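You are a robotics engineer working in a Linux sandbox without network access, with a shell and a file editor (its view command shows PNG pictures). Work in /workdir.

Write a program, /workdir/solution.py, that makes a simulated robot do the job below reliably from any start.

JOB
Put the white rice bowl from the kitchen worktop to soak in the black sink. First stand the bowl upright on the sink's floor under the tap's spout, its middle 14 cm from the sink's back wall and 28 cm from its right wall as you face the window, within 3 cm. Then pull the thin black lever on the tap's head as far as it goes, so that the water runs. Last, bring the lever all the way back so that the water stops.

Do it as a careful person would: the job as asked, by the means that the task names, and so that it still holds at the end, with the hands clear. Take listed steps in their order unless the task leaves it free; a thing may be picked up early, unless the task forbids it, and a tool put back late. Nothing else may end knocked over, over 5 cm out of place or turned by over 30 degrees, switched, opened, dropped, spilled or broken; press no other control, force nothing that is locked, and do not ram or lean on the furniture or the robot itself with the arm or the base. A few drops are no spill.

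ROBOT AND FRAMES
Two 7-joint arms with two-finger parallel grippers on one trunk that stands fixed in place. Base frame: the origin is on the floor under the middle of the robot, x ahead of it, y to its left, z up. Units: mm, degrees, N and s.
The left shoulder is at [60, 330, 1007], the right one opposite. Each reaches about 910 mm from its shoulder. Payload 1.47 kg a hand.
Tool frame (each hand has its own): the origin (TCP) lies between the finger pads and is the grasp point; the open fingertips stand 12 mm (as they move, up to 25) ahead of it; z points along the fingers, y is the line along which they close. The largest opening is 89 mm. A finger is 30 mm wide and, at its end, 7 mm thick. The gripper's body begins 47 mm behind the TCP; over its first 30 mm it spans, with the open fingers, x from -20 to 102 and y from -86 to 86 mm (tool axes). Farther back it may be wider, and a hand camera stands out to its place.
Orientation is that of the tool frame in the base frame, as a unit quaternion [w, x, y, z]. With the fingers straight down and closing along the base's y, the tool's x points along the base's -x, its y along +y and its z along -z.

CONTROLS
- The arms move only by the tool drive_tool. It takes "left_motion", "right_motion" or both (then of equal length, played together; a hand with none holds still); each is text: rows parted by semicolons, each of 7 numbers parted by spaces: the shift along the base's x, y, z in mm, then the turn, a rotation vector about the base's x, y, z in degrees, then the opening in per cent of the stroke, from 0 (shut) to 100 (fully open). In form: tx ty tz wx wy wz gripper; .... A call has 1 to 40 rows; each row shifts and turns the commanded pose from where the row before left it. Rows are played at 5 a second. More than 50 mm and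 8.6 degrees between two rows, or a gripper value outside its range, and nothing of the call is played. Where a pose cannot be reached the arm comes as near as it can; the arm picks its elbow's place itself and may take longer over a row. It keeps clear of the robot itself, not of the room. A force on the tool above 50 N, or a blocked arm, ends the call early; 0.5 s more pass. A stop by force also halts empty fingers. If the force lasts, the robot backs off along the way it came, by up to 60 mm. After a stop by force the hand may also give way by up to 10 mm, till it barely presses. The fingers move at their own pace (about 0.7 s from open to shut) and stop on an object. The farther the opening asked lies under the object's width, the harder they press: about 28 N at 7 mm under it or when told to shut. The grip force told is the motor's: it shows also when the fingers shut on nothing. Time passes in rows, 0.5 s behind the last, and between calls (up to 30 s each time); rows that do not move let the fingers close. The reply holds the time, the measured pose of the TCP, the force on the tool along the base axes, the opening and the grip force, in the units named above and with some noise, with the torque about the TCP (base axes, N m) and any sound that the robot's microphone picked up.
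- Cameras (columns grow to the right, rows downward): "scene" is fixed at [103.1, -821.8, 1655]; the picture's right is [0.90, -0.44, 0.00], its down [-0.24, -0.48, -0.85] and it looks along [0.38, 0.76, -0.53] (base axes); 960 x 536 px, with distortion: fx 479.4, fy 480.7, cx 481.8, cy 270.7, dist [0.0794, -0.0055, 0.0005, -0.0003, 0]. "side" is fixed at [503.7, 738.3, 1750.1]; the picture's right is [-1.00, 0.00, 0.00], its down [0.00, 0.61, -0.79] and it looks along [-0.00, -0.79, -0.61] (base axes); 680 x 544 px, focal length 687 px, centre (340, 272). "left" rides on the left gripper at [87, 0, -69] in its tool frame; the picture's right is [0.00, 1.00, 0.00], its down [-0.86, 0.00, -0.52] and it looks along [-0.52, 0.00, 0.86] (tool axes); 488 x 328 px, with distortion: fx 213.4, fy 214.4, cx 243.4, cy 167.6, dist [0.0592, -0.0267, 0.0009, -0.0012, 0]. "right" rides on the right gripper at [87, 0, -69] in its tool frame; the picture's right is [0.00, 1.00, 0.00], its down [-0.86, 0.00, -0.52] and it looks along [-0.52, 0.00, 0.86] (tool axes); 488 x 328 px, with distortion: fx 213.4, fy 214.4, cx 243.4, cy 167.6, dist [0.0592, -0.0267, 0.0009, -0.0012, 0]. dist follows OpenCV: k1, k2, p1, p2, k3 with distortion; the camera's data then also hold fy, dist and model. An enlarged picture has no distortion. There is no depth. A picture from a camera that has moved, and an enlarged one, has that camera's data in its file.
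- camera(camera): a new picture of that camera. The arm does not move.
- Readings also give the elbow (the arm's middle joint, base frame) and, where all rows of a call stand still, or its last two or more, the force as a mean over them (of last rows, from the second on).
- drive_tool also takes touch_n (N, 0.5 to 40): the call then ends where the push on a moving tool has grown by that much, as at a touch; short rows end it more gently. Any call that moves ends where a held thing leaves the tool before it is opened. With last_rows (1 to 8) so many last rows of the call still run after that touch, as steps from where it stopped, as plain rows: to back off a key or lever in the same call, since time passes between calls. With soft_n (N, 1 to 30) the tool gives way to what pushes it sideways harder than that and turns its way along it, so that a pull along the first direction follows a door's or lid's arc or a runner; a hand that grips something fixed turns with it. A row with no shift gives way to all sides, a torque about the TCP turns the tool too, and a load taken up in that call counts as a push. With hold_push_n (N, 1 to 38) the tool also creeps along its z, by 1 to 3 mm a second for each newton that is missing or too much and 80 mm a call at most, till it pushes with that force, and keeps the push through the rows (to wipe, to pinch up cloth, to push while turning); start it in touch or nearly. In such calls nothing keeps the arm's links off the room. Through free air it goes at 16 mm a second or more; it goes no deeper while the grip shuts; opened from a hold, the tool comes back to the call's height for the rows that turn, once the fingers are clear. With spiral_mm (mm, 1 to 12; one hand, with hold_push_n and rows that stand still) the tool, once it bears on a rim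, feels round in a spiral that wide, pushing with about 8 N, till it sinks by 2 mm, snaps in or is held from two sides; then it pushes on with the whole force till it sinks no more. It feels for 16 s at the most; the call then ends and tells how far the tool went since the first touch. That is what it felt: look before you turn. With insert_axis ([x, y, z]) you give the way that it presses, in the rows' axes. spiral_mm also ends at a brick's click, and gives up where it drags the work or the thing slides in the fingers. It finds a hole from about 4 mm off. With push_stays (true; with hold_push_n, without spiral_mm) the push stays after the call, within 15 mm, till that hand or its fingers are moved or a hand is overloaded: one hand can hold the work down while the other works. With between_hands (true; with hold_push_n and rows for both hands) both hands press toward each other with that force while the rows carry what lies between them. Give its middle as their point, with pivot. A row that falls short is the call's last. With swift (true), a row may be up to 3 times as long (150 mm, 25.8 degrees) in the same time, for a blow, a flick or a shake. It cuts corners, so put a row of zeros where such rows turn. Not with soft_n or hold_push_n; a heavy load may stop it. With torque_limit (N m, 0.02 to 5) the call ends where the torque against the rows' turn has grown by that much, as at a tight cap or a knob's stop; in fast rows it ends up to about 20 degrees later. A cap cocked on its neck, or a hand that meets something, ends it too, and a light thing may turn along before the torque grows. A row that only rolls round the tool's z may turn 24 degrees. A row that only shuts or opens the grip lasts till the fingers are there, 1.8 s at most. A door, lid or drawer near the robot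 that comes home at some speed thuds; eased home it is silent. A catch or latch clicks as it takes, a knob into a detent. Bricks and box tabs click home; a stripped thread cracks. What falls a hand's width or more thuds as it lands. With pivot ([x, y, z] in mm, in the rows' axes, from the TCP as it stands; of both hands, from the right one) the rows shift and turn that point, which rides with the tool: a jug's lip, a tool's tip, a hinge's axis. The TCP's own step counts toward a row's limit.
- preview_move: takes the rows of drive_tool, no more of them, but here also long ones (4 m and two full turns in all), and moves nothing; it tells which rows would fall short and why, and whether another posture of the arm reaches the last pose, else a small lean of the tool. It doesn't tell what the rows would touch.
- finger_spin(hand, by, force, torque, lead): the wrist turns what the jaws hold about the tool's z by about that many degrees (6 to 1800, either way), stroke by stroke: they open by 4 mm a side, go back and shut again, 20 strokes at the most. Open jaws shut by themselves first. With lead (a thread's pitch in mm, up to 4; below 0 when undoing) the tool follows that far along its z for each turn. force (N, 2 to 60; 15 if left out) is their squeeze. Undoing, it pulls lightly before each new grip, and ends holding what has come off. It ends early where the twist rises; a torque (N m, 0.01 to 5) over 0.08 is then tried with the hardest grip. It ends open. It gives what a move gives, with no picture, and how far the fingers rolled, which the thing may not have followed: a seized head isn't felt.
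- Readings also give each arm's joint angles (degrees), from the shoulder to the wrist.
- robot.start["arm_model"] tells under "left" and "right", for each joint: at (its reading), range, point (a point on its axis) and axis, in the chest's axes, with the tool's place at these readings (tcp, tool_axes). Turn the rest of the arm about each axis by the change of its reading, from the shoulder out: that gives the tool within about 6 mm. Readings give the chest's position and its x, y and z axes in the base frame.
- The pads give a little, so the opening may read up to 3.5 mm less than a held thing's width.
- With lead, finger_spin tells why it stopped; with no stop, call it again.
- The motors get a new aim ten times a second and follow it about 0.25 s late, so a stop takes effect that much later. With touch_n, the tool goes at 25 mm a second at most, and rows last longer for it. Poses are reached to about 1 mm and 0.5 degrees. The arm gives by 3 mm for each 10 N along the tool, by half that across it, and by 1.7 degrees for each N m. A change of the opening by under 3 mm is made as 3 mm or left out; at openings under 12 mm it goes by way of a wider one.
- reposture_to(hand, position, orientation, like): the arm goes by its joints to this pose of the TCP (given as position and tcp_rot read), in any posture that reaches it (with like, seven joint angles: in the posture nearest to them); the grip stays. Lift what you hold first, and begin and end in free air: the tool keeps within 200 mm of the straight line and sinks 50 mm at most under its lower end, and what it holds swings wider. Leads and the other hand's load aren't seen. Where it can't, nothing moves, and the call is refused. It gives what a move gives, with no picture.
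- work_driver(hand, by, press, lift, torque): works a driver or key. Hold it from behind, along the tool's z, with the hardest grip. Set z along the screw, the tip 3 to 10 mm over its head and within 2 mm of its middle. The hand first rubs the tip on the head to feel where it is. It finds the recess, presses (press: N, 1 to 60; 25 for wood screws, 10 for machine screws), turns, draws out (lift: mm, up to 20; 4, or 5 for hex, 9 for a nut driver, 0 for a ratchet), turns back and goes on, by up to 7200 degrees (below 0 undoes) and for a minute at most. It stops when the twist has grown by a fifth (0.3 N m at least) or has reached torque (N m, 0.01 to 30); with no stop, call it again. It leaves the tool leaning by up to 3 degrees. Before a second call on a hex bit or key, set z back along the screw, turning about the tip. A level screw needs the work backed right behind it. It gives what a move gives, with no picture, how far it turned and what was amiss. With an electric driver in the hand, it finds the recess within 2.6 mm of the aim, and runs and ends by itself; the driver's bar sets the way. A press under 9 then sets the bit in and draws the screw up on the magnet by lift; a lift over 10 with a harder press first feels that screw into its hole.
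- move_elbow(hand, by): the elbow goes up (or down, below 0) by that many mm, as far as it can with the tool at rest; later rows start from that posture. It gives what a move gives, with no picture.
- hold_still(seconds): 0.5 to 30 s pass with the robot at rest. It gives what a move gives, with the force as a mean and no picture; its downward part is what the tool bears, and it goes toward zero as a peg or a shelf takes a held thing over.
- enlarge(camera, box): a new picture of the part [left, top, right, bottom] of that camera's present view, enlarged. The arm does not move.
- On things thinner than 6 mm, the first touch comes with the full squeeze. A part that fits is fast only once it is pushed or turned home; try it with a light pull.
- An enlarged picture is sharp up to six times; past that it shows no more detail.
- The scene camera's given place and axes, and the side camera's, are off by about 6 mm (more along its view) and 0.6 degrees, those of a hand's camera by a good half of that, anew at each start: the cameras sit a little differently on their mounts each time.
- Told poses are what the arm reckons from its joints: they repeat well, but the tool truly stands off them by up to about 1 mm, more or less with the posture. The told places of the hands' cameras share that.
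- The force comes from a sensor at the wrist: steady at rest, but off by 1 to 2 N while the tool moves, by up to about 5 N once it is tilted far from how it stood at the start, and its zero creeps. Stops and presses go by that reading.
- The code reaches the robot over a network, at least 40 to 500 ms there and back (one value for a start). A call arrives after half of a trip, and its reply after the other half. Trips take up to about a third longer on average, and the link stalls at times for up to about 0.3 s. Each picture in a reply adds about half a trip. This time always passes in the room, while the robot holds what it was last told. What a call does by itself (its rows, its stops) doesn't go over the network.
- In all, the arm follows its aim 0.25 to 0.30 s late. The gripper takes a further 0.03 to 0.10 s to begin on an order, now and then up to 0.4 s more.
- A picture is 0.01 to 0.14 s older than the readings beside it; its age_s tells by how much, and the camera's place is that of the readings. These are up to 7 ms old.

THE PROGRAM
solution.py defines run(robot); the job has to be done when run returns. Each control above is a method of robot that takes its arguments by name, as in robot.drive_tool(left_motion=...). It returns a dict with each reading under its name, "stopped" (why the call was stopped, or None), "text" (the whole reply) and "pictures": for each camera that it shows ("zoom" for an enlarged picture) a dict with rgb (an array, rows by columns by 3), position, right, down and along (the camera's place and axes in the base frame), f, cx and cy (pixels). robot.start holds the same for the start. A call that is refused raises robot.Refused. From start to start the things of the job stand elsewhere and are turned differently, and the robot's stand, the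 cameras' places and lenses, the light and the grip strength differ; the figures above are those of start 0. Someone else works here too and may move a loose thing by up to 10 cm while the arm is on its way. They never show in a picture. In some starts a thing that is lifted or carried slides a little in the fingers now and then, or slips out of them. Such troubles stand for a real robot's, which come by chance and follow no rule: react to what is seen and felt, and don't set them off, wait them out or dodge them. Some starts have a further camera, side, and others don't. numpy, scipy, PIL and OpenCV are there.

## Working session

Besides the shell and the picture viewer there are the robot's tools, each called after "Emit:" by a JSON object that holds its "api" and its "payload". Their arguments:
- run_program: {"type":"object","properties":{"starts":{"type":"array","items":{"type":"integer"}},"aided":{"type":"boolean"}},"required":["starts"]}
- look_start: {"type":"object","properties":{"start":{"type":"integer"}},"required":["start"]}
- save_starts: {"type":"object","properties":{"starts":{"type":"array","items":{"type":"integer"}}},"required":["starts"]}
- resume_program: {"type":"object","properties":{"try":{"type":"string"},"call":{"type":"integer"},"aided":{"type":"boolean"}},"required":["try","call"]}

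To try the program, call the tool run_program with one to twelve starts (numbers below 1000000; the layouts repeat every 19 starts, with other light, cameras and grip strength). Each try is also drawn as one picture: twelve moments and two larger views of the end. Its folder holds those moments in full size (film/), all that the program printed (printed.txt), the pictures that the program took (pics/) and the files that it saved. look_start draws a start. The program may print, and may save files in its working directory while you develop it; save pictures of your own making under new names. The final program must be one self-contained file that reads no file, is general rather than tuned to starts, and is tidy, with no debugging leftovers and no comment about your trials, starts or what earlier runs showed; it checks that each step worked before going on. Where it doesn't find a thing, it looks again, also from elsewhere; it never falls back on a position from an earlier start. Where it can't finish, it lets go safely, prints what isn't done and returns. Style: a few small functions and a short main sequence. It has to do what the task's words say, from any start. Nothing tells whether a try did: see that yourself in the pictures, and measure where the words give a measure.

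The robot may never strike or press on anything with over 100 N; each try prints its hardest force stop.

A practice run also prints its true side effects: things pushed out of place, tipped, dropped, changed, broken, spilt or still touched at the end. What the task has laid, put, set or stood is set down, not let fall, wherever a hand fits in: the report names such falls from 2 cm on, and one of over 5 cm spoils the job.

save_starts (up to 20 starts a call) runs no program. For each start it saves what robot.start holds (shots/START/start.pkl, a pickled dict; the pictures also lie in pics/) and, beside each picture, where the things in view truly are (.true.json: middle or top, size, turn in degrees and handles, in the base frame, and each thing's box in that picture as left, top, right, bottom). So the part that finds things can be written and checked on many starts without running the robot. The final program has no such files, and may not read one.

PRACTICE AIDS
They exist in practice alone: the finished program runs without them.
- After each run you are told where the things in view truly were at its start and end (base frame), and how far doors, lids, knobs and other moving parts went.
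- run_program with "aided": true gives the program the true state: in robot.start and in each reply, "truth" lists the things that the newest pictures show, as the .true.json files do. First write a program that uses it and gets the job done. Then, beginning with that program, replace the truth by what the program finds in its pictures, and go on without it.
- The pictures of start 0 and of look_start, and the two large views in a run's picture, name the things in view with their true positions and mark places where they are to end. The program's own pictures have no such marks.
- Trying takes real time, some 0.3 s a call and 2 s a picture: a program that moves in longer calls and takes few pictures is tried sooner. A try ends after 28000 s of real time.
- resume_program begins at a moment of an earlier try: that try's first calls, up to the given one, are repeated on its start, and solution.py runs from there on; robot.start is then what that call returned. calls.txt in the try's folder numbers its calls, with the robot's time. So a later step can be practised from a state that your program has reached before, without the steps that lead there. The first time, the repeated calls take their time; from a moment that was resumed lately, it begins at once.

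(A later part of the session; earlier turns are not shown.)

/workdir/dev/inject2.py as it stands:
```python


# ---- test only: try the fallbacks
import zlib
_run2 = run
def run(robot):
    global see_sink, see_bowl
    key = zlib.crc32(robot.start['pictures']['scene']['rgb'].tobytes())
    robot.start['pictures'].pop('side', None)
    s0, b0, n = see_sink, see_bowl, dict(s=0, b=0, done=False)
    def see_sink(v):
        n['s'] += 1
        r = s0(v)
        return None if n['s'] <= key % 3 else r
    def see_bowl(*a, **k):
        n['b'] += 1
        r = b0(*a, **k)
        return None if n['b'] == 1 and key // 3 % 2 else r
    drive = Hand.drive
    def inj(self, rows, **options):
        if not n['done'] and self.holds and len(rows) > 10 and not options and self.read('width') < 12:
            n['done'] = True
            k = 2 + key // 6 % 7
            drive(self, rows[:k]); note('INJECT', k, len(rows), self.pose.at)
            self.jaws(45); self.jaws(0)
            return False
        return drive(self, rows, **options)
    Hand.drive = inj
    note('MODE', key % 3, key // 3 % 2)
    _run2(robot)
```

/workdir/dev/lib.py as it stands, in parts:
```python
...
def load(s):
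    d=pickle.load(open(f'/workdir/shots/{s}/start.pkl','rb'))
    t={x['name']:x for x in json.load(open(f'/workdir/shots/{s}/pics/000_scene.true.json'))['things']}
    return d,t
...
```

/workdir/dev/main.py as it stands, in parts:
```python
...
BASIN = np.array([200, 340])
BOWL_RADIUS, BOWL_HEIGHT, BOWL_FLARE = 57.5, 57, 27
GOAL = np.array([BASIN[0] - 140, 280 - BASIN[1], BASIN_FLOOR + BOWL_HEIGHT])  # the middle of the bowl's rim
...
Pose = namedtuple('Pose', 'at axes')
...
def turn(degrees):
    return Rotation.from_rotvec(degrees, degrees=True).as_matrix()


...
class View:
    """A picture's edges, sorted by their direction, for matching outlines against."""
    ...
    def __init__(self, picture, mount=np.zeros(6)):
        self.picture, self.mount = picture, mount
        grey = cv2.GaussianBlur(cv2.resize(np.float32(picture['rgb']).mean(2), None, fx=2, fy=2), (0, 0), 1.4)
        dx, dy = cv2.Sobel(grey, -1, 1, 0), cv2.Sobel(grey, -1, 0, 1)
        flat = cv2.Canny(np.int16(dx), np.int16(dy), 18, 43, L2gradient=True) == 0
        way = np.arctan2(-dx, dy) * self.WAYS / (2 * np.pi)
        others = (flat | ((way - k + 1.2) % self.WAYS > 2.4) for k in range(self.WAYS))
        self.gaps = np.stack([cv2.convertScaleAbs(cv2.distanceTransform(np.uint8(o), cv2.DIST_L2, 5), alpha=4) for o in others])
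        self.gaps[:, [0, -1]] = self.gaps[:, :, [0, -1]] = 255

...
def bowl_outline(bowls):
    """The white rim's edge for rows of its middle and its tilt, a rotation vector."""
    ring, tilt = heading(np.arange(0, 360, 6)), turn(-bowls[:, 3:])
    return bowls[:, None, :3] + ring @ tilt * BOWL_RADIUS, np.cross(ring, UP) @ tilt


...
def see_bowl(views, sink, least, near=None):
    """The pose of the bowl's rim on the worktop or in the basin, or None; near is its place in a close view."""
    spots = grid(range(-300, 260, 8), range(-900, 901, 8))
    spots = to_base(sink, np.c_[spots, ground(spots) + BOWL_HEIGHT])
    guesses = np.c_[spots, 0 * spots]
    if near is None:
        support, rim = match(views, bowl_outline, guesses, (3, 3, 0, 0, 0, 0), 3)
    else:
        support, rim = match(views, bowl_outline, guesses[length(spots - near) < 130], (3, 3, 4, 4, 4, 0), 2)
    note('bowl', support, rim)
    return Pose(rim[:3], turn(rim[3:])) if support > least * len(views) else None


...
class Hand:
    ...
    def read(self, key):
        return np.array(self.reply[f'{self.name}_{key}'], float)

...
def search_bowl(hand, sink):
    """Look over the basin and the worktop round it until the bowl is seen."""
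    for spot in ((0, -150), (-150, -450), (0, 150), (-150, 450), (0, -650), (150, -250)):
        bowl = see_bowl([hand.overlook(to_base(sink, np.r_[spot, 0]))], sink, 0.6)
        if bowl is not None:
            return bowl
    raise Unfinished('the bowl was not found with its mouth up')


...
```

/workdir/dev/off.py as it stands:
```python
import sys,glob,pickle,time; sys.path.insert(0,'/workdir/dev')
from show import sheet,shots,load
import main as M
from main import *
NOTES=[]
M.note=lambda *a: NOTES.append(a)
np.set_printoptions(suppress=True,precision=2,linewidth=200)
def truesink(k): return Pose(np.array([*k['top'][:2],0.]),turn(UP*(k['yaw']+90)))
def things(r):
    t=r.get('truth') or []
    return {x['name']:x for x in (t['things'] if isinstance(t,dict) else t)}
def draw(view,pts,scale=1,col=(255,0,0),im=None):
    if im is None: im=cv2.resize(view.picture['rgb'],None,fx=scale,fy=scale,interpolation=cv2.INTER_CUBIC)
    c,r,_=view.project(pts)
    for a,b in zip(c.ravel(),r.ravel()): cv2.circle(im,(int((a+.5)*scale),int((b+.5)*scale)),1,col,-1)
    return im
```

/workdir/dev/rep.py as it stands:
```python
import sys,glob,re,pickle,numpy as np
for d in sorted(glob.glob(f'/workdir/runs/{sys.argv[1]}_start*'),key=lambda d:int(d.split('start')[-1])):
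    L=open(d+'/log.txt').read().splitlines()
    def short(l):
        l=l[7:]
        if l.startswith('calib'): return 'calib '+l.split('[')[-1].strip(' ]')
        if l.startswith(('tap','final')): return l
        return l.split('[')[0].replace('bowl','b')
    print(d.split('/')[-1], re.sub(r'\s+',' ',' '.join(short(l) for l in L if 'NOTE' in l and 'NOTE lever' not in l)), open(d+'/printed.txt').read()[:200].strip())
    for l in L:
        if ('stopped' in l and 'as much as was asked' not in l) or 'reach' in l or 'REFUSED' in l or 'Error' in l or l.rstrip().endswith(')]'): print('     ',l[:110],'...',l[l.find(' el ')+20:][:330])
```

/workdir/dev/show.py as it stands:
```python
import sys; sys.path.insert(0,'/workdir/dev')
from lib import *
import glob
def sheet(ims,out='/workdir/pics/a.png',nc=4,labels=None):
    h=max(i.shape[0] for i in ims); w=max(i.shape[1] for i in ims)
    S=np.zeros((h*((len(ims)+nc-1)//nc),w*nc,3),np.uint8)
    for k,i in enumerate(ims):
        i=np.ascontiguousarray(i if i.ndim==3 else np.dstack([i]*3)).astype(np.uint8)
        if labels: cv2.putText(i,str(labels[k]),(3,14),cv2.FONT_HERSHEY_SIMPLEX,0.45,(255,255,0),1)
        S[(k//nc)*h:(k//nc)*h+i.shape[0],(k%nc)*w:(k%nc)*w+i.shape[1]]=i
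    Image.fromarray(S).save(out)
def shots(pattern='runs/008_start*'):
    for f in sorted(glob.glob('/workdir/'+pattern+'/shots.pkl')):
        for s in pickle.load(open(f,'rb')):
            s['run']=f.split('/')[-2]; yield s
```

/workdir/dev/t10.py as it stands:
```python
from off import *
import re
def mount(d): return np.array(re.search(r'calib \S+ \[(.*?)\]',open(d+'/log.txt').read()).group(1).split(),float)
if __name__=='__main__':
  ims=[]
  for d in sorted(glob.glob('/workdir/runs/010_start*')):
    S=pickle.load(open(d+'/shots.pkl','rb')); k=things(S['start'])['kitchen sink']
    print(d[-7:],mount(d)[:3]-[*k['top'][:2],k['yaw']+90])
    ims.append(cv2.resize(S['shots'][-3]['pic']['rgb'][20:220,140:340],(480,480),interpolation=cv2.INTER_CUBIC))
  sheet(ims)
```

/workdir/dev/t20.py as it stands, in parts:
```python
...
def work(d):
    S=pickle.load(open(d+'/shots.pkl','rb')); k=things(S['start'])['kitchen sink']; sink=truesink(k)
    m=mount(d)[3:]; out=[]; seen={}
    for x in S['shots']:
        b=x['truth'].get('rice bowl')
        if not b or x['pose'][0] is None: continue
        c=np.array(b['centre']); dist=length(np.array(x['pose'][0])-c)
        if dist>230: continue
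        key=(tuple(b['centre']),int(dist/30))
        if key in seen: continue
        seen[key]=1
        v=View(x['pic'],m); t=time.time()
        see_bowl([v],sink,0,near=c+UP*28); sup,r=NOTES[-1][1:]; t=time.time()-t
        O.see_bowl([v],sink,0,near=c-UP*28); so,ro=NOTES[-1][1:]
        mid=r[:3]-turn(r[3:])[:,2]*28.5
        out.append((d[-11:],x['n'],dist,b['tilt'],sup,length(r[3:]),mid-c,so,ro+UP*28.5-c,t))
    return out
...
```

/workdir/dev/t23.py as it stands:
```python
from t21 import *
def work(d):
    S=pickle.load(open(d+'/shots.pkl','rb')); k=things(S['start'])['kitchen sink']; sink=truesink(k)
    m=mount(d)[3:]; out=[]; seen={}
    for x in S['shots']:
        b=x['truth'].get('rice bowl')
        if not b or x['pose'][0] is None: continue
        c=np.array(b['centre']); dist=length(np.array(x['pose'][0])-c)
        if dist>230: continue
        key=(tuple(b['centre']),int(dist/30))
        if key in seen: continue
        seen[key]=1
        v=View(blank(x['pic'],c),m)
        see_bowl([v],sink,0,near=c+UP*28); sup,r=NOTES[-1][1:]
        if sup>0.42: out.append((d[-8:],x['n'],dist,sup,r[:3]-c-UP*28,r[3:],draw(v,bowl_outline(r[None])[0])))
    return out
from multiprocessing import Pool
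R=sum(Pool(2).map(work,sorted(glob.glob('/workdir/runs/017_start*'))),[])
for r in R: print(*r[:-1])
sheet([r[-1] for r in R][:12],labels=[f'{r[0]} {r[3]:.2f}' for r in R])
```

View /workdir/pics/a.png

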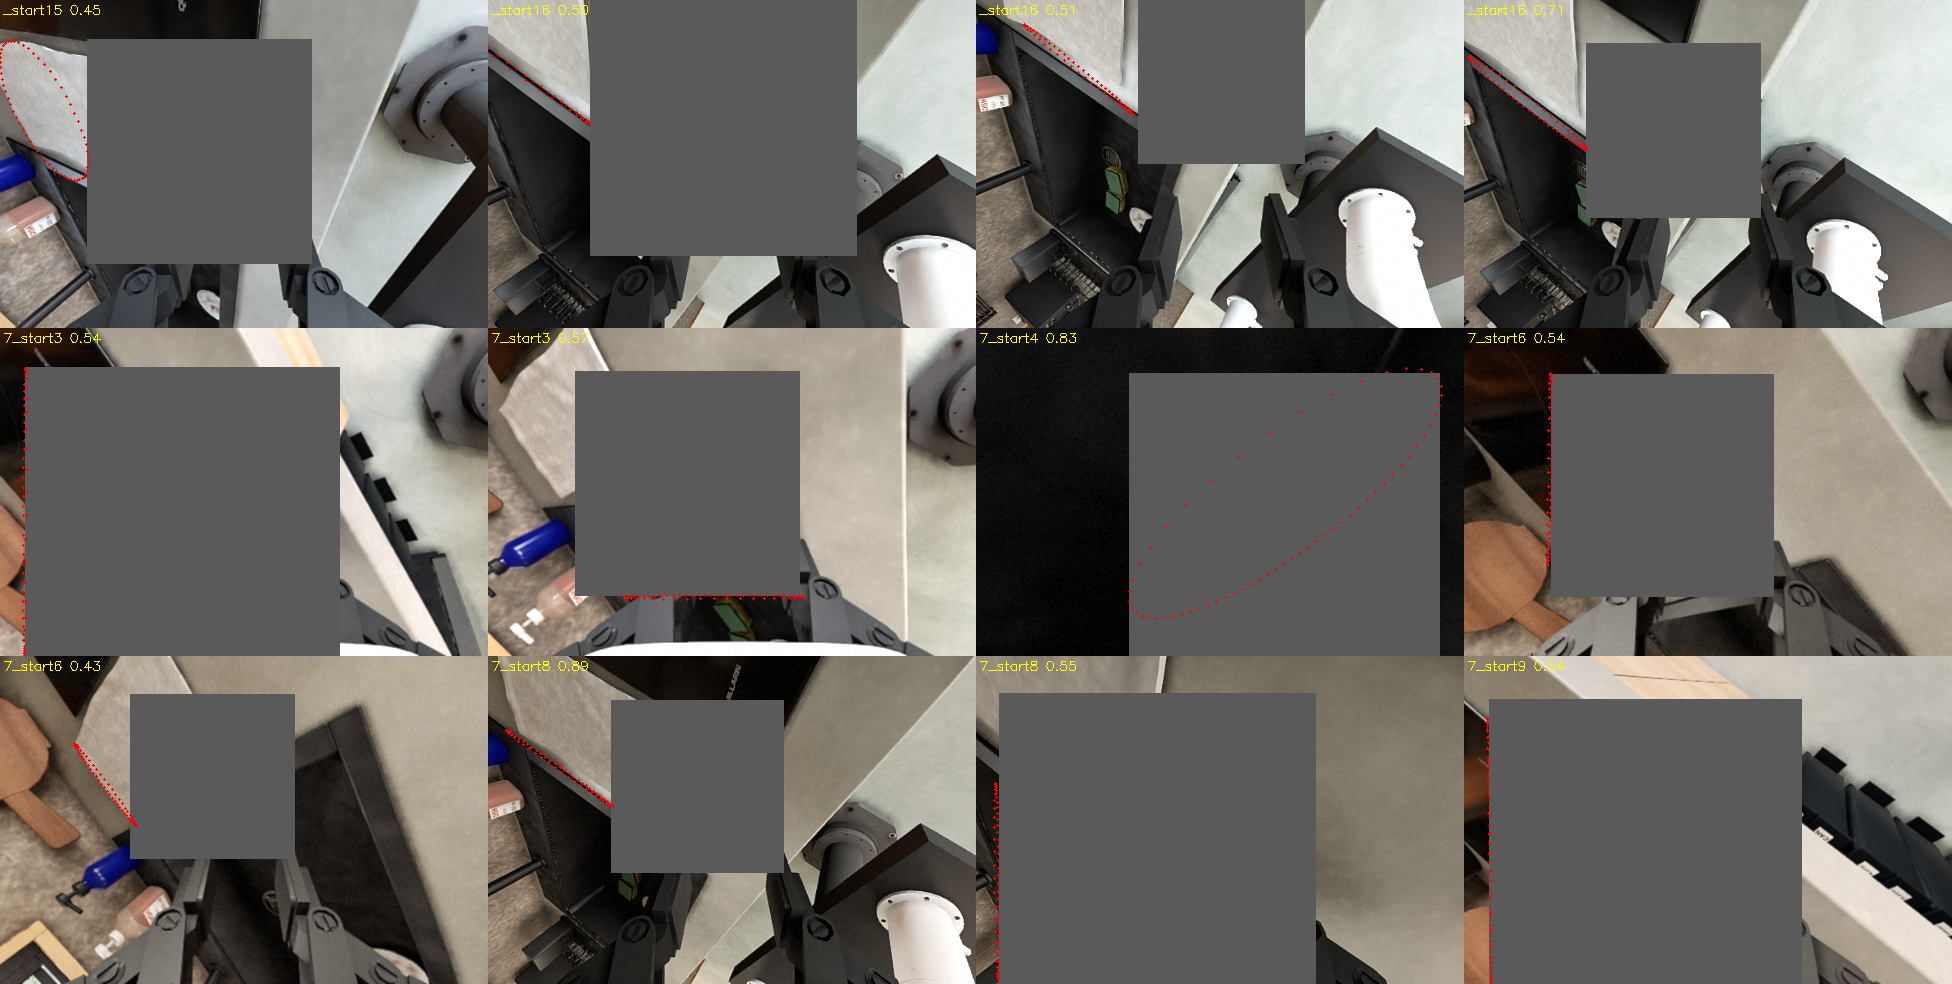

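```bash
cd /workdir/dev; python3 - <<'E'
import cv2,numpy as np
d=cv2.distanceTransform(np.ones((50,50),np.uint8),cv2.DIST_L2,5); print(d.max(), cv2.convertScaleAbs(d,alpha=4).max())
s=open('main.py').read()
def rep(a,b):
    global s
    assert s.count(a)==1,(a,s.count(a))
    s=s.replace(a,b)
rep('''        self.gaps = np.stack([cv2.convertScaleAbs(cv2.distanceTransform(np.uint8(o), cv2.DIST_L2, 5), alpha=4) for o in others])
''','''        gaps = (cv2.distanceTransform(np.uint8(other), cv2.DIST_L2, 5) for other in others)
        self.gaps = np.stack([cv2.convertScaleAbs(np.minimum(gap, 64), alpha=4) for gap in gaps])
''')
rep("turn(-bowls[:, 3:])","turn(-np.clip(bowls[:, 3:], -BOWL_TILT, BOWL_TILT))")
rep("Pose(rim[:3], turn(rim[3:]))","Pose(rim[:3], turn(np.clip(rim[3:], -BOWL_TILT, BOWL_TILT)))")
rep("BOWL_RADIUS, BOWL_HEIGHT, BOWL_FLARE = 57.5, 57, 27","BOWL_RADIUS, BOWL_HEIGHT, BOWL_FLARE, BOWL_TILT = 57.5, 57, 27, 14")
rep("np.r_[spot, 0]))], sink, 0.6)","np.r_[spot, 0]))], sink, 0.55)")
open('main.py','w').write(s)
E
OMP_NUM_THREADS=1 python3 t23.py;  sed -i 's/mid=r\[:3\]-turn(r\[3:\])/r[3:]=np.clip(r[3:],-14,14); mid=r[:3]-turn(r[3:])/' t20.py; OMP_NUM_THREADS=1 python3 t20.py 017 | grep -v "tilt 0 |"
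```

```text
3.4028235e+38 0
_start15 23 103.74516856220338 0.4544998811905444 [123.84 -11.22  14.12] [3.7  2.37 0.  ]
017_start15 35 d174 tilt 9 | sup 0.99 tilt 10.0 [ 0.43  3.06 -1.22] | old 0.61 [ 7.07  8.54 -4.46]
017_start15 39 d 98 tilt 9 | sup 0.89 tilt 10.0 [ 0.67  3.39 -1.8 ] | old 0.48 [  1.53  -0.93 -10.45]
017_start15 43 d213 tilt 9 | sup 0.98 tilt 10.4 [ 0.55  3.25 -0.94] | old 0.57 [ 8.74  8.3  -6.36]
017_start15 79 d209 tilt 9 | sup 0.98 tilt 9.8 [ 0.84  2.98 -1.52] | old 0.57 [ 8.12  6.62 -6.05]
017_start16 31 d178 tilt 13 | sup 0.99 tilt 13.0 [ 0.29  0.55 -1.31] | old 0.57 [ 4.66  7.06 -3.83]
/017_start3 23 d174 tilt 7 | sup 0.99 tilt 6.6 [ 1.95  1.13 -0.64] | old 0.65 [ 3.21 -1.86 -4.03]
/017_start3 27 d103 tilt 7 | sup 0.89 tilt 7.1 [ 1.6   1.77 -2.57] | old 0.56 [ 3.12 -1.83 -8.29]
/017_start3 31 d218 tilt 7 | sup 0.99 tilt 7.3 [0.33 0.92 1.07] | old 0.65 [ 2.96 -0.07 -0.4 ]
/017_start3 45 d 47 tilt 7 | sup 0.78 tilt 7.2 [ 2.71  1.61 -3.64] | old 0.48 [  5.6   -1.87 -10.75]
/017_start3 65 d210 tilt 7 | sup 0.98 tilt 6.9 [0.3  0.86 0.55] | old 0.64 [-0.21 -1.2   1.34]
/017_start4 24 d160 tilt 7 | sup 0.93 tilt 6.6 [-0.8  -2.55 -1.65] | old 0.67 [-0.18  4.31  2.18]
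/017_start4 26 d109 tilt 7 | sup 0.87 tilt 6.6 [-1.02 -2.41 -1.81] | old 0.56 [-1.79  9.83  6.13]
/017_start4 30 d224 tilt 7 | sup 0.92 tilt 7.4 [-0.46 -2.23 -2.36] | old 0.69 [-0.41  6.31  3.61]
/017_start4 68 d 53 tilt 7 | sup 0.82 tilt 6.9 [-1.17 -3.69 -1.92] | old 0.47 [-0.98 -0.32 -4.84]
/017_start6 32 d177 tilt 12 | sup 0.99 tilt 12.4 [-0.97  0.32 -1.26] | old 0.51 [  9.22  -8.96 -23.08]
0 70 15 sup [0.69 0.85] tilt [1.67 1.76 1.99] err [4.03 5.66 6.37] old [3.99 5.3  5.5 ] t 0.2787522792816162
70 130 16 sup [0.84 0.9 ] tilt [0.94 1.17 1.36] err [3.77 5.46 6.14] old [3.36 4.74 5.3 ] t 0.2630362957715988
130 240 27 sup [0.95 0.99] tilt [0.6  1.   2.19] err [ 3.17  5.06 16.33] old [ 2.95  4.57 16.57] t 0.2950268233263934
```

```bash
cd /workdir/dev; cat main.py harness.py inject2.py > ../solution.py; python3 -c "import ast;ast.parse(open('../solution.py').read())"
```

```text
(no output)
```

Emit:
{"api": "run_program", "payload": {"starts": [3,4,6,15,16,1], "aided": true}}

```text
start 3: the program ran to its end; ended at 149 s after 70 calls; force stops 0; side effects: none; picture: runs/018_start3/film.png
truly, at the start (base frame, mm): rice bowl middle [421.0, -246.0, 959.0], turned -180.0 degrees; kitchen sink top [645.0, 215.0, 775.0], turned -90.0 degrees; kitchen tap lever middle [735.0, 188.0, 1211.0], turned to -0.0 degrees (shut 0.0, open 40.0); induction hob minus button middle [450.0, -455.0, 936.0], slid to -0.0 (shut 0.0, open 3.0); induction hob plus button middle [450.0, -575.0, 936.0], slid to -0.0 (shut 0.0, open 3.0); induction hob power button middle [450.0, -640.0, 936.0], slid to -0.0 (shut 0.0, open 3.0)
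truly, at the end (base frame, mm): rice bowl middle [703.0, 154.0, 804.0], turned -95.0 degrees; kitchen sink top [645.0, 215.0, 775.0], turned -90.0 degrees; kitchen tap lever middle [735.0, 188.0, 1211.0], turned to -0.0 degrees (shut 0.0, open 40.0)
truly, parts that move: kitchen tap lever turns from 0 (shut) to 40 (open) degrees: -0 at the start, -0 to 40 on the way, -0 at the end; induction hob minus button slides from 0 (shut) to 3 (open) mm: -0 at the start, -0 to -0 on the way, -0 at the end; induction hob plus button slides from 0 (shut) to 3 (open) mm: -0 at the start, -0 to -0 on the way, -0 at the end; induction hob power button slides from 0 (shut) to 3 (open) mm: -0 at the start, -0 to -0 on the way, -0 at the end; hand soap pump slides from 0 (shut) to 13 (open) mm: -0 at the start, -0 to -0 on the way, -0 at the end; dish soap pump slides from 0 (shut) to 13 (open) mm: -0 at the start, -0 to -0 on the way, -0 at the end; kitchen window handle turns from 0 (shut) to 85 (open) degrees: 0 at the start, 0 to 0 on the way, 0 at the end

start 4: the program ran to its end; ended at 158 s after 79 calls; force stops 0; side effects: none; picture: runs/018_start4/film.png
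truly, at the start (base frame, mm): rice bowl middle [609.0, -198.0, 959.0], turned 0.0 degrees; kitchen sink top [795.0, 265.0, 775.0], turned -90.0 degrees; kitchen tap lever middle [885.0, 237.0, 1211.0], turned to -0.0 degrees (shut 0.0, open 40.0)
truly, at the end (base frame, mm): rice bowl middle [852.0, 204.0, 804.0], turned 41.0 degrees; kitchen sink top [795.0, 265.0, 775.0], turned -90.0 degrees; kitchen tap lever middle [885.0, 237.0, 1212.0], turned to 0.0 degrees (shut 0.0, open 40.0)
truly, parts that move: kitchen tap lever turns from 0 (shut) to 40 (open) degrees: -0 at the start, -0 to 40 on the way, 0 at the end; induction hob minus button slides from 0 (shut) to 3 (open) mm: -0 at the start, -0 to -0 on the way, -0 at the end; induction hob plus button slides from 0 (shut) to 3 (open) mm: -0 at the start, -0 to -0 on the way, -0 at the end; induction hob power button slides from 0 (shut) to 3 (open) mm: -0 at the start, -0 to -0 on the way, -0 at the end; hand soap pump slides from 0 (shut) to 13 (open) mm: -0 at the start, -0 to -0 on the way, -0 at the end; plastic waste bin right lid turns from 0 (shut) to 84 (open) degrees: -0 at the start, -0 to -0 on the way, -0 at the end; plastic waste bin left lid turns from 0 (shut) to 84 (open) degrees: -0 at the start, -0 to -0 on the way, -0 at the end; can bin left lid turns from 0 (shut) to 84 (open) degrees: -0 at the start, -0 to -0 on the way, -0 at the end

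start 6: the program ran to its end; ended at 169 s after 67 calls; force stops 0; side effects: none; picture: runs/018_start6/film.png
truly, at the start (base frame, mm): rice bowl middle [398.0, -255.0, 959.0], turned 91.0 degrees; kitchen sink top [645.0, 215.0, 775.0], turned -90.0 degrees; kitchen tap lever middle [735.0, 188.0, 1211.0], turned to -0.0 degrees (shut 0.0, open 40.0); induction hob minus button middle [450.0, -455.0, 936.0], slid to -0.0 (shut 0.0, open 3.0); induction hob plus button middle [450.0, -575.0, 936.0], slid to -0.0 (shut 0.0, open 3.0); induction hob power button middle [450.0, -640.0, 936.0], slid to -0.0 (shut 0.0, open 3.0)
truly, at the end (base frame, mm): rice bowl middle [702.0, 157.0, 804.0], turned 117.0 degrees; kitchen sink top [645.0, 215.0, 775.0], turned -90.0 degrees; kitchen tap lever middle [735.0, 188.0, 1211.0], turned to -0.0 degrees (shut 0.0, open 40.0)
truly, parts that move: kitchen tap lever turns from 0 (shut) to 40 (open) degrees: -0 at the start, -0 to 40 on the way, -0 at the end; induction hob minus button slides from 0 (shut) to 3 (open) mm: -0 at the start, -0 to -0 on the way, -0 at the end; induction hob plus button slides from 0 (shut) to 3 (open) mm: -0 at the start, -0 to -0 on the way, -0 at the end; induction hob power button slides from 0 (shut) to 3 (open) mm: -0 at the start, -0 to -0 on the way, -0 at the end; hand soap pump slides from 0 (shut) to 13 (open) mm: -0 at the start, -0 to -0 on the way, -0 at the end; dish soap pump slides from 0 (shut) to 13 (open) mm: -0 at the start, -0 to -0 on the way, -0 at the end; kitchen window handle turns from 0 (shut) to 85 (open) degrees: 0 at the start, 0 to 0 on the way, 0 at the end

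start 15: the program ran to its end; ended at 152 s after 72 calls; force stops 0; side effects: none; picture: runs/018_start15/film.png
truly, at the start (base frame, mm): rice bowl middle [420.0, -30.0, 959.0], turned -90.0 degrees; kitchen sink top [645.0, 415.0, 775.0], turned -90.0 degrees; kitchen tap lever middle [735.0, 388.0, 1211.0], turned to -0.0 degrees (shut 0.0, open 40.0); induction hob plus button middle [450.0, -375.0, 936.0], slid to -0.0 (shut 0.0, open 3.0); induction hob minus button middle [450.0, -255.0, 936.0], slid to -0.0 (shut 0.0, open 3.0); induction hob power button middle [450.0, -440.0, 936.0], slid to -0.0 (shut 0.0, open 3.0)
truly, at the end (base frame, mm): rice bowl middle [700.0, 355.0, 804.0], turned -85.0 degrees; kitchen sink top [645.0, 415.0, 775.0], turned -90.0 degrees; kitchen tap lever middle [735.0, 388.0, 1211.0], turned to -0.0 degrees (shut 0.0, open 40.0)
truly, parts that move: kitchen tap lever turns from 0 (shut) to 40 (open) degrees: -0 at the start, -0 to 40 on the way, -0 at the end; induction hob plus button slides from 0 (shut) to 3 (open) mm: -0 at the start, -0 to -0 on the way, -0 at the end; induction hob minus button slides from 0 (shut) to 3 (open) mm: -0 at the start, -0 to -0 on the way, -0 at the end; induction hob power button slides from 0 (shut) to 3 (open) mm: -0 at the start, -0 to -0 on the way, -0 at the end; hand soap pump slides from 0 (shut) to 13 (open) mm: -0 at the start, -0 to -0 on the way, -0 at the end; plastic waste bin right lid turns from 0 (shut) to 84 (open) degrees: -0 at the start, -0 to -0 on the way, -0 at the end; can bin left lid turns from 0 (shut) to 84 (open) degrees: -0 at the start, -0 to -0 on the way, -0 at the end; dish soap pump slides from 0 (shut) to 13 (open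) mm: -0 at the start, -0 to -0 on the way, -0 at the end

start 16: the program ran to its end; ended at 137 s after 68 calls; force stops 0; side effects: none; picture: runs/018_start16/film.png
truly, at the start (base frame, mm): rice bowl middle [420.0, -430.0, 959.0], turned -90.0 degrees; kitchen sink top [645.0, 15.0, 775.0], turned -90.0 degrees; kitchen tap lever middle [735.0, -13.0, 1211.0], turned to -0.0 degrees (shut 0.0, open 40.0)
truly, at the end (base frame, mm): rice bowl middle [703.0, -46.0, 804.0], turned -88.0 degrees; kitchen sink top [645.0, 15.0, 775.0], turned -90.0 degrees; kitchen tap lever middle [735.0, -13.0, 1211.0], turned to -0.0 degrees (shut 0.0, open 40.0)
truly, parts that move: kitchen tap lever turns from 0 (shut) to 40 (open) degrees: -0 at the start, -0 to 40 on the way, -0 at the end; induction hob minus button slides from 0 (shut) to 3 (open) mm: -0 at the start, -0 to -0 on the way, -0 at the end; induction hob plus button slides from 0 (shut) to 3 (open) mm: -0 at the start, -0 to -0 on the way, -0 at the end; induction hob power button slides from 0 (shut) to 3 (open) mm: -0 at the start, -0 to -0 on the way, -0 at the end; dish soap pump slides from 0 (shut) to 13 (open) mm: -0 at the start, -0 to -0 on the way, -0 at the end; hand soap pump slides from 0 (shut) to 13 (open) mm: -0 at the start, -0 to -0 on the way, -0 at the end; kitchen window handle turns from 0 (shut) to 85 (open) degrees: 0 at the start, 0 to 0 on the way, 0 at the end

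start 1: the program ran to its end; ended at 153 s after 73 calls; force stops 0; side effects: none; picture: runs/018_start1/film.png
truly, at the start (base frame, mm): rice bowl middle [397.0, -494.0, 959.0], turned 91.0 degrees; kitchen sink top [645.0, 15.0, 775.0], turned -90.0 degrees; kitchen tap lever middle [735.0, -12.0, 1211.0], turned to -0.0 degrees (shut 0.0, open 40.0)
truly, at the end (base frame, mm): rice bowl middle [699.0, -45.0, 804.0], turned 94.0 degrees; kitchen sink top [645.0, 15.0, 775.0], turned -90.0 degrees; kitchen tap lever middle [735.0, -13.0, 1212.0], turned to 0.0 degrees (shut 0.0, open 40.0)
truly, parts that move: kitchen tap lever turns from 0 (shut) to 40 (open) degrees: -0 at the start, -0 to 40 on the way, 0 at the end; induction hob minus button slides from 0 (shut) to 3 (open) mm: -0 at the start, -0 to -0 on the way, -0 at the end; induction hob plus button slides from 0 (shut) to 3 (open) mm: -0 at the start, -0 to -0 on the way, -0 at the end; induction hob power button slides from 0 (shut) to 3 (open) mm: -0 at the start, -0 to -0 on the way, -0 at the end; dish soap pump slides from 0 (shut) to 13 (open) mm: -0 at the start, -0 to -0 on the way, -0 at the end; hand soap pump slides from 0 (shut) to 13 (open) mm: -0 at the start, -0 to -0 on the way, -0 at the end; kitchen window handle turns from 0 (shut) to 85 (open) degrees: 0 at the start, 0 to 0 on the way, 0 at the end
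```

```bash
cd /workdir; python3 dev/rep.py 018; grep -h "camera" runs/018_start*/log.txt | grep -v "\], 0)" | cut -c1-100 | head -20
```

```text
018_start1 MODE 2 1 sink 1.6 sink 0.93 sink 0.94 b 1.1 b 0.71 survey 0.73 calib 0.71 grip 24.12 -1 b 0.98 b 0.79 b 0.65 INJECT 5 26 b 0.99 grip 20.14 -1 b 0.99 b 0.89 b 0.81 b 1.0 tap 0.83 [ 2.65 -1.36 0.09 0.5 ] swung 41.6 1.0 swung -1.63 1.0 tap 0.83 [ 3.68 -0.76 -0.06 1.07] b 0.83 final [-7.24 -1.96 0. ] 0.0 
018_start3 MODE 2 0 sink 1.47 sink 1.48 sink 1.16 b 1.55 survey 0.66 calib 0.75 grip -37.66 -1 b 0.99 b 0.87 b 0.84 INJECT 8 23 b 0.23 b 0.87 grip -89.9 1 b 0.99 b 0.9 b 0.9 b 0.99 tap 0.83 [ 2.35 2.03 -0.5 0.6 ] swung 42.31 1.0 swung -0.75 1.0 tap 0.84 [ 1.59 1.79 -0.28 0.6 ] b 0.87 final [-3.52 -1.6 0. ] 0.0 
      20 drive left 5 {} t 57.7 p [ 525.5  -81.8 1001.9] F [-0.4  0.4  0.9] w 39.7 q [ 28  12  17 107 -20  38 -58] e ...  (([514.0, -54.0, 804.0], 0), -0.0)  [('heard', 'thud')]
018_start4 MODE 0 0 sink 1.68 b 1.57 survey 0.54 calib 0.75 grip -34.17 -1 b 0.98 b 0.72 b 0.78 grip -38.66 -1 b 1.0 b 0.9 b 0.85 INJECT 7 24 b 0.22 b 0.63 grip -24.8 -1 b 0.99 b 0.94 b 0.87 b 1.0 tap 0.82 [-2.37 3.41 -1.04 -0.43] tap 0.82 [ 0.36 3.42 -0.99 0.04] swung 41.48 1.0 swung -0.7 1.0 tap 0.83 [-1.86 2.81 -1. -0.23] b 0.83 final [-4.31 0.69 0. ] 0.0 
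      47 drive left 10 {} t 103.2 p [ 693.3  240.7 1225.5] F [-0.6 -0.1 -0.2] w 31.6 q [-12  -1  29 114  50 -12 -46] ...  (([852.0, 204.0, 804.0], 0), -0.0)  [('left hand out of reach, approached as far as the arm can', "row 1 (row 1: the arm can't take that pose from this posture; short by 11.0 mm and 5.0 deg")]
018_start6 MODE 0 1 sink 1.39 b 1.64 b 0.7 survey 0.78 calib 0.75 grip -29.85 -1 b 0.99 b 0.85 b 0.84 INJECT 6 24 b 0.99 grip -47.51 1 b 0.99 b 0.89 b 0.8 b 0.98 tap 0.83 [ 2.35 1.36 -0.42 0.57] swung 41.62 1.0 swung -0.65 1.0 tap 0.85 [ 3.82 1.18 -0.22 0.67] b 0.86 final [-4.25 2.13 0. ] 0.0 
018_start15 MODE 1 1 sink 1.32 sink 1.37 b 1.77 b 0.96 survey 0.83 calib 0.78 grip 5.27 -1 b 0.95 b 0.88 b 0.84 INJECT 6 23 b 0.24 b 0.9 grip 1.15 -1 b 0.99 b 0.92 b 0.86 b 1.0 tap 0.83 [ 0.48 0.76 -0.51 0.37] swung 41.59 1.0 swung -0.84 1.0 tap 0.83 [-0.54 0.32 -0.58 -0.14] b 0.88 final [-4.75 -1.34 -0. ] 0.0 
018_start16 MODE 1 1 sink 1.68 sink 1.22 b 1.61 b 0.85 survey 0.58 calib 0.73 grip 23.55 -1 b 0.99 b 0.88 b 0.81 INJECT 2 23 b 0.99 grip 20.63 -1 b 0.99 b 0.88 b 0.82 b 1.0 tap 0.86 [ 3.32 -0.3 -0.23 -0.25] swung 40.83 1.0 swung 0.07 1.0 tap 0.85 [ 3.04 0.46 -0.32 0.53] b 0.85 final [-3.15 -0.98 0. ] 0.0 
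28 camera left t None (([688.0, -106.0, 964.0], 13), -0.0)
30 camera left t None (([688.0, -106.0, 964.0], 13), -0.0)
32 camera left t None (([688.0, -106.0, 964.0], 13), -0.0)
34 camera left t None (([688.0, -106.0, 964.0], 13), -0.0)
36 camera left t None (([688.0, -106.0, 964.0], 13), -0.0)
24 camera left t None (([512.0, -156.0, 964.0], 13), -0.0)
26 camera left t None (([512.0, -156.0, 964.0], 13), -0.0)
28 camera left t None (([512.0, -156.0, 964.0], 13), -0.0)
30 camera left t None (([512.0, -156.0, 964.0], 13), -0.0)
```

View /workdir/runs/018_start4/film.png

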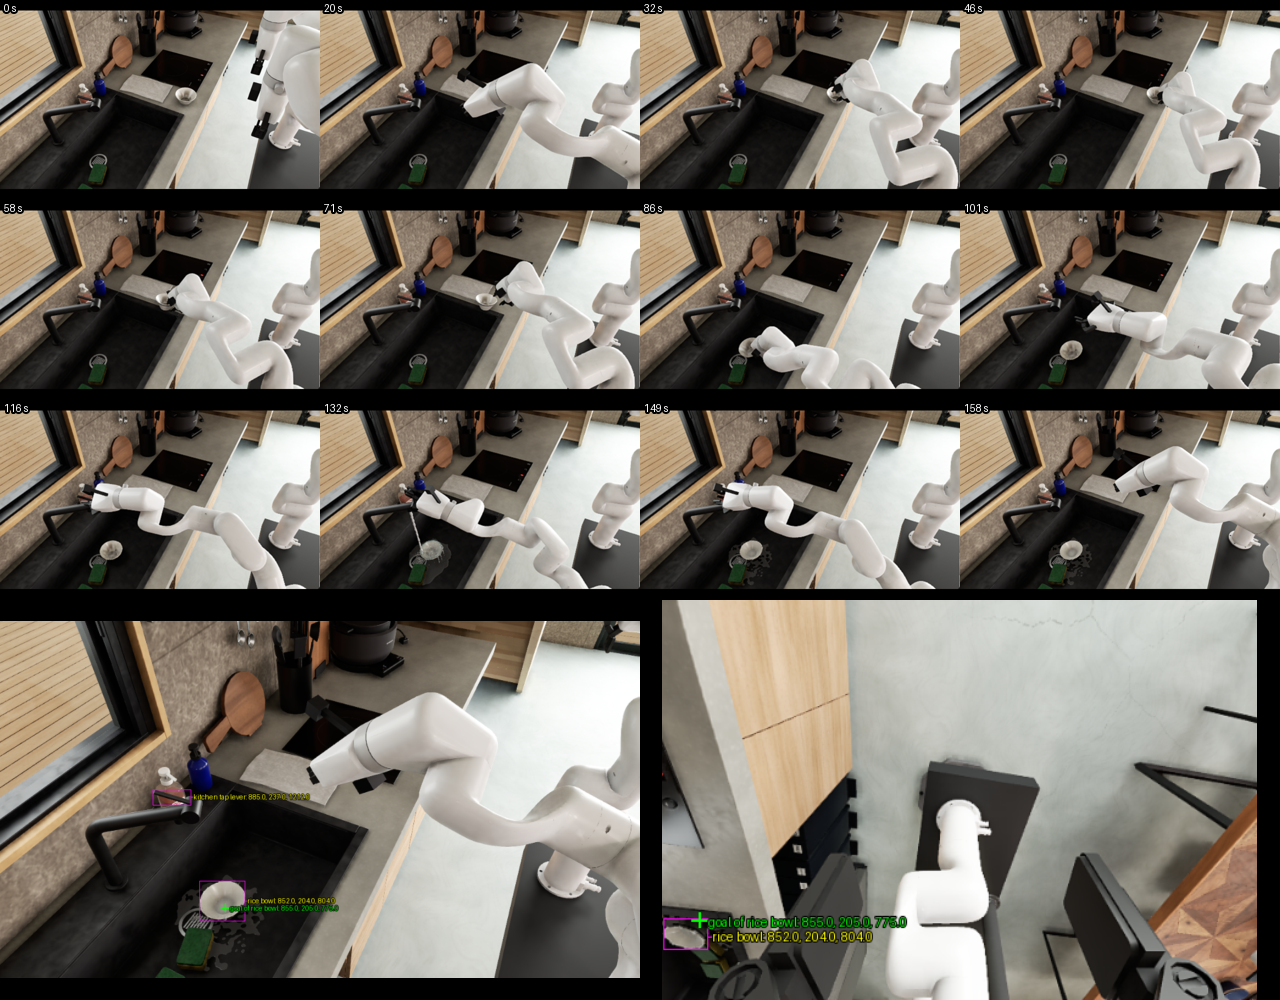

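```bash
cd /workdir; sed -n '/^4[2-9] /p;/^5[0-6] /p' runs/018_start4/log.txt | cut -c1-420; echo; sed -n '/^1[4-9] /p;/^2[0-1] /p;/NOTE bowl/p' runs/018_start1/log.txt | cut -c1-220; python3 - <<'E'
import pickle
S=pickle.load(open('/workdir/runs/018_start4/shots.pkl','rb'))['start']
print(S['arm_model']['left']['range'])
E
```

```text
42 drive left 4 {} t 93.4 p [784.1 217.8 865.2] F [ 0.  -0.5  0.2] w 35.2 q [ -2  42  14  85 -16  27 -80] el [ 294  326 1191] (([852.0, 204.0, 804.0], 0), -0.0)  
43 drive left 2 {} t 94.6 p [752.8 223.3 928.1] F [-0.1 -0.2  0.7] w 35.2 q [ -5  31  16  93 -14  31 -82] el [ 254  332 1232] (([852.0, 204.0, 804.0], 0), -0.0)  
44 camera left t None (([852.0, 204.0, 804.0], 0), -0.0)
45 drive left 21 {} t 100.5 p [ 691.6  241.  1224.7] F [-0.4 -0.2 -0.4] w 88.8 q [-10  -1  27 114  51 -12 -47] el [ 103  314 1301] (([852.0, 204.0, 804.0], 0), -0.0)  
46 camera left t None (([852.0, 204.0, 804.0], 0), -0.0)
47 drive left 10 {} t 103.2 p [ 693.3  240.7 1225.5] F [-0.6 -0.1 -0.2] w 31.6 q [-12  -1  29 114  50 -12 -46] el [ 105  314 1301] (([852.0, 204.0, 804.0], 0), -0.0)  [('left hand out of reach, approached as far as the arm can', "row 1 (row 1: the arm can't take that pose from this posture; short by 11.0 mm and 5.0 deg")]
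48 drive left 5 {} t 104.8 p [ 693.3  240.8 1225.5] F [-0.6 -0.2 -0.2] w 31.6 q [-12  -1  29 114  50 -12 -46] el [ 105  314 1301] (([852.0, 204.0, 804.0], 0), -0.0)  
49 drive left 4 {} t 106.4 p [ 650.1  246.5 1237. ] F [-0.4  0.1  0. ] w 31.6 q [ -2 -10  19 120  56 -10 -49] el [  59  313 1304] (([852.0, 204.0, 804.0], 0), -0.0)  
50 drive left 4 {} t 108.0 p [ 549.5  258.8 1263.6] F [-0.4 -0.3 -0.4] w 31.6 q [-12 -34  24 135  57   3 -44] el [ -55  284 1278] (([852.0, 204.0, 804.0], 0), -0.0)  
51 drive left 7 {} t 110.4 p [ 691.7  241.2 1226.2] F [-0.6 -0.2 -0.2] w 88.8 q [ -5  -1  22 114  52 -12 -49] el [ 104  314 1301] (([852.0, 204.0, 804.0], 0), -0.0)  
52 camera left t None (([852.0, 204.0, 804.0], 0), -0.0)
53 drive left 10 {} t 116.0 p [ 854.8  247.2 1236. ] F [-0.5 -0.2 -0.4] w 31.6 q [ 47  51 -74  64  71  27   7] el [ 258  190 1179] (([852.0, 204.0, 804.0], 0), -0.0)  
54 drive left 10 {'touch_n': 5} t 119.4 p [ 898.1  248.7 1218.9] F [-0.8 -0.3  0. ] w 31.6 q [ 34  59 -71  47  70  29  15] el [ 303  224 1142] (([852.0, 204.0, 804.0], 0), -0.0)  
55 drive left 5 {'soft_n': 2} t 121.4 p [ 898.4  246.3 1220.1] F [-1.  -2.4  0.5] w 9.6 q [ 34  60 -71  46  70  29  16] el [ 304  225 1141] (([852.0, 204.0, 804.0], 0), 0.0)  
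56 drive left 16 {'soft_n': 3} t 125.2 p [ 873.2  228.7 1236.4] F [ 0.9 -2.6  1. ] w 9.6 q [ 41  65 -73  45 142  -3 -67] el [ 298  191 1119] (([852.0, 204.0, 804.0], 0), 30.2)  

  NOTE bowl 1.1 [ 396.5  -491.88  987.      0.      0.      0.  ]
  NOTE bowl 0.71 [ 398.17 -494.25  987.      0.      0.      0.  ]
14 camera right t None (([397.0, -494.0, 959.0], 0), -0.0)
15 drive right 18 {} t 51.5 p [ 302.7 -537.  1081.3] F [-0.1  0.2  0.1] w 44.1 q [ -7 -50 -35 137  -3  72  32] el [-139 -335 1229] (([397.0, -494.0, 959.0], 0), -0.0)  
16 camera right t None (([397.0, -494.0, 959.0], 0), -0.0)
  NOTE bowl 0.98 [ 395.45 -493.34  984.44    0.43   -0.64    0.  ]
17 drive right 2 {} t 53.7 p [ 324.9 -524.1 1024.5] F [ 0.3  0.3 -0.1] w 44.1 q [ -7 -49 -36 147  -3  61  31] el [-134 -337 1233] (([397.0, -494.0, 959.0], 0), -0.0)  
18 camera right t None (([397.0, -494.0, 959.0], 0), -0.0)
  NOTE bowl 0.79 [ 395.53 -493.39  984.25    0.82   -0.52    0.  ]
19 drive right 13 {'touch_n': 4} t 58.1 p [ 350.6 -514.8  971.5] F [0.  0.1 0. ] w 44.1 q [ -3 -43 -40 152  -2  50  30] el [-113 -355 1248] (([397.0, -494.0, 959.0], 0), -0.0)  
20 camera right t None (([397.0, -494.0, 959.0], 0), -0.0)
  NOTE bowl 0.65 [ 395.4  -493.95  983.96    1.75   -0.83    0.  ]
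21 drive right 5 {} t 61.0 p [ 351.1 -515.3  973.8] F [0.4 0.3 4.1] w 3.5 q [ -3 -44 -40 152  -2  50  30] el [-114 -354 1247] (([392.0, -497.0, 959.0], 1), -0.0)  
  NOTE bowl 0.99 [ 480.85 -403.31  984.95    0.43   -0.59    0.  ]
  NOTE bowl 0.99 [ 480.98 -402.78  984.71    0.7    -0.51    0.  ]
  NOTE bowl 0.89 [ 480.98 -402.93  984.      1.1    -0.63    0.  ]
  NOTE bowl 0.81 [ 480.8  -403.94  984.11    1.55   -0.84    0.  ]
  NOTE bowl 1.0 [697.16 -44.31 830.3    0.25  -0.39   0.  ]
  NOTE bowl 0.83 [696.9 -45.8 832.    0.    0.    0. ]
[[-175.0, 175.0], [-116.0, 118.0], [-175.0, 175.0], [-3.0, 181.0], [-175.0, 175.0], [-95.0, 178.0], [-175.0, 175.0]]
```

```bash
cd /workdir/dev; python3 - <<'E'
from off import *
from t10 import mount
d='/workdir/runs/018_start1'
S=pickle.load(open(d+'/shots.pkl','rb')); sink=truesink(things(S['start'])['kitchen sink']); ims=[]
for x in S['shots']:
    if x['n'] in (16,18,20):
        v=View(x['pic'],mount(d)[3:]); see_bowl([v],sink,0,near=np.array([397,-494,987])); r=NOTES[-1][2]
        ims+= [draw(v,bowl_outline(r[None])[0],1.3)]
sheet(ims,nc=3)
E
```

```text
(no output)
```

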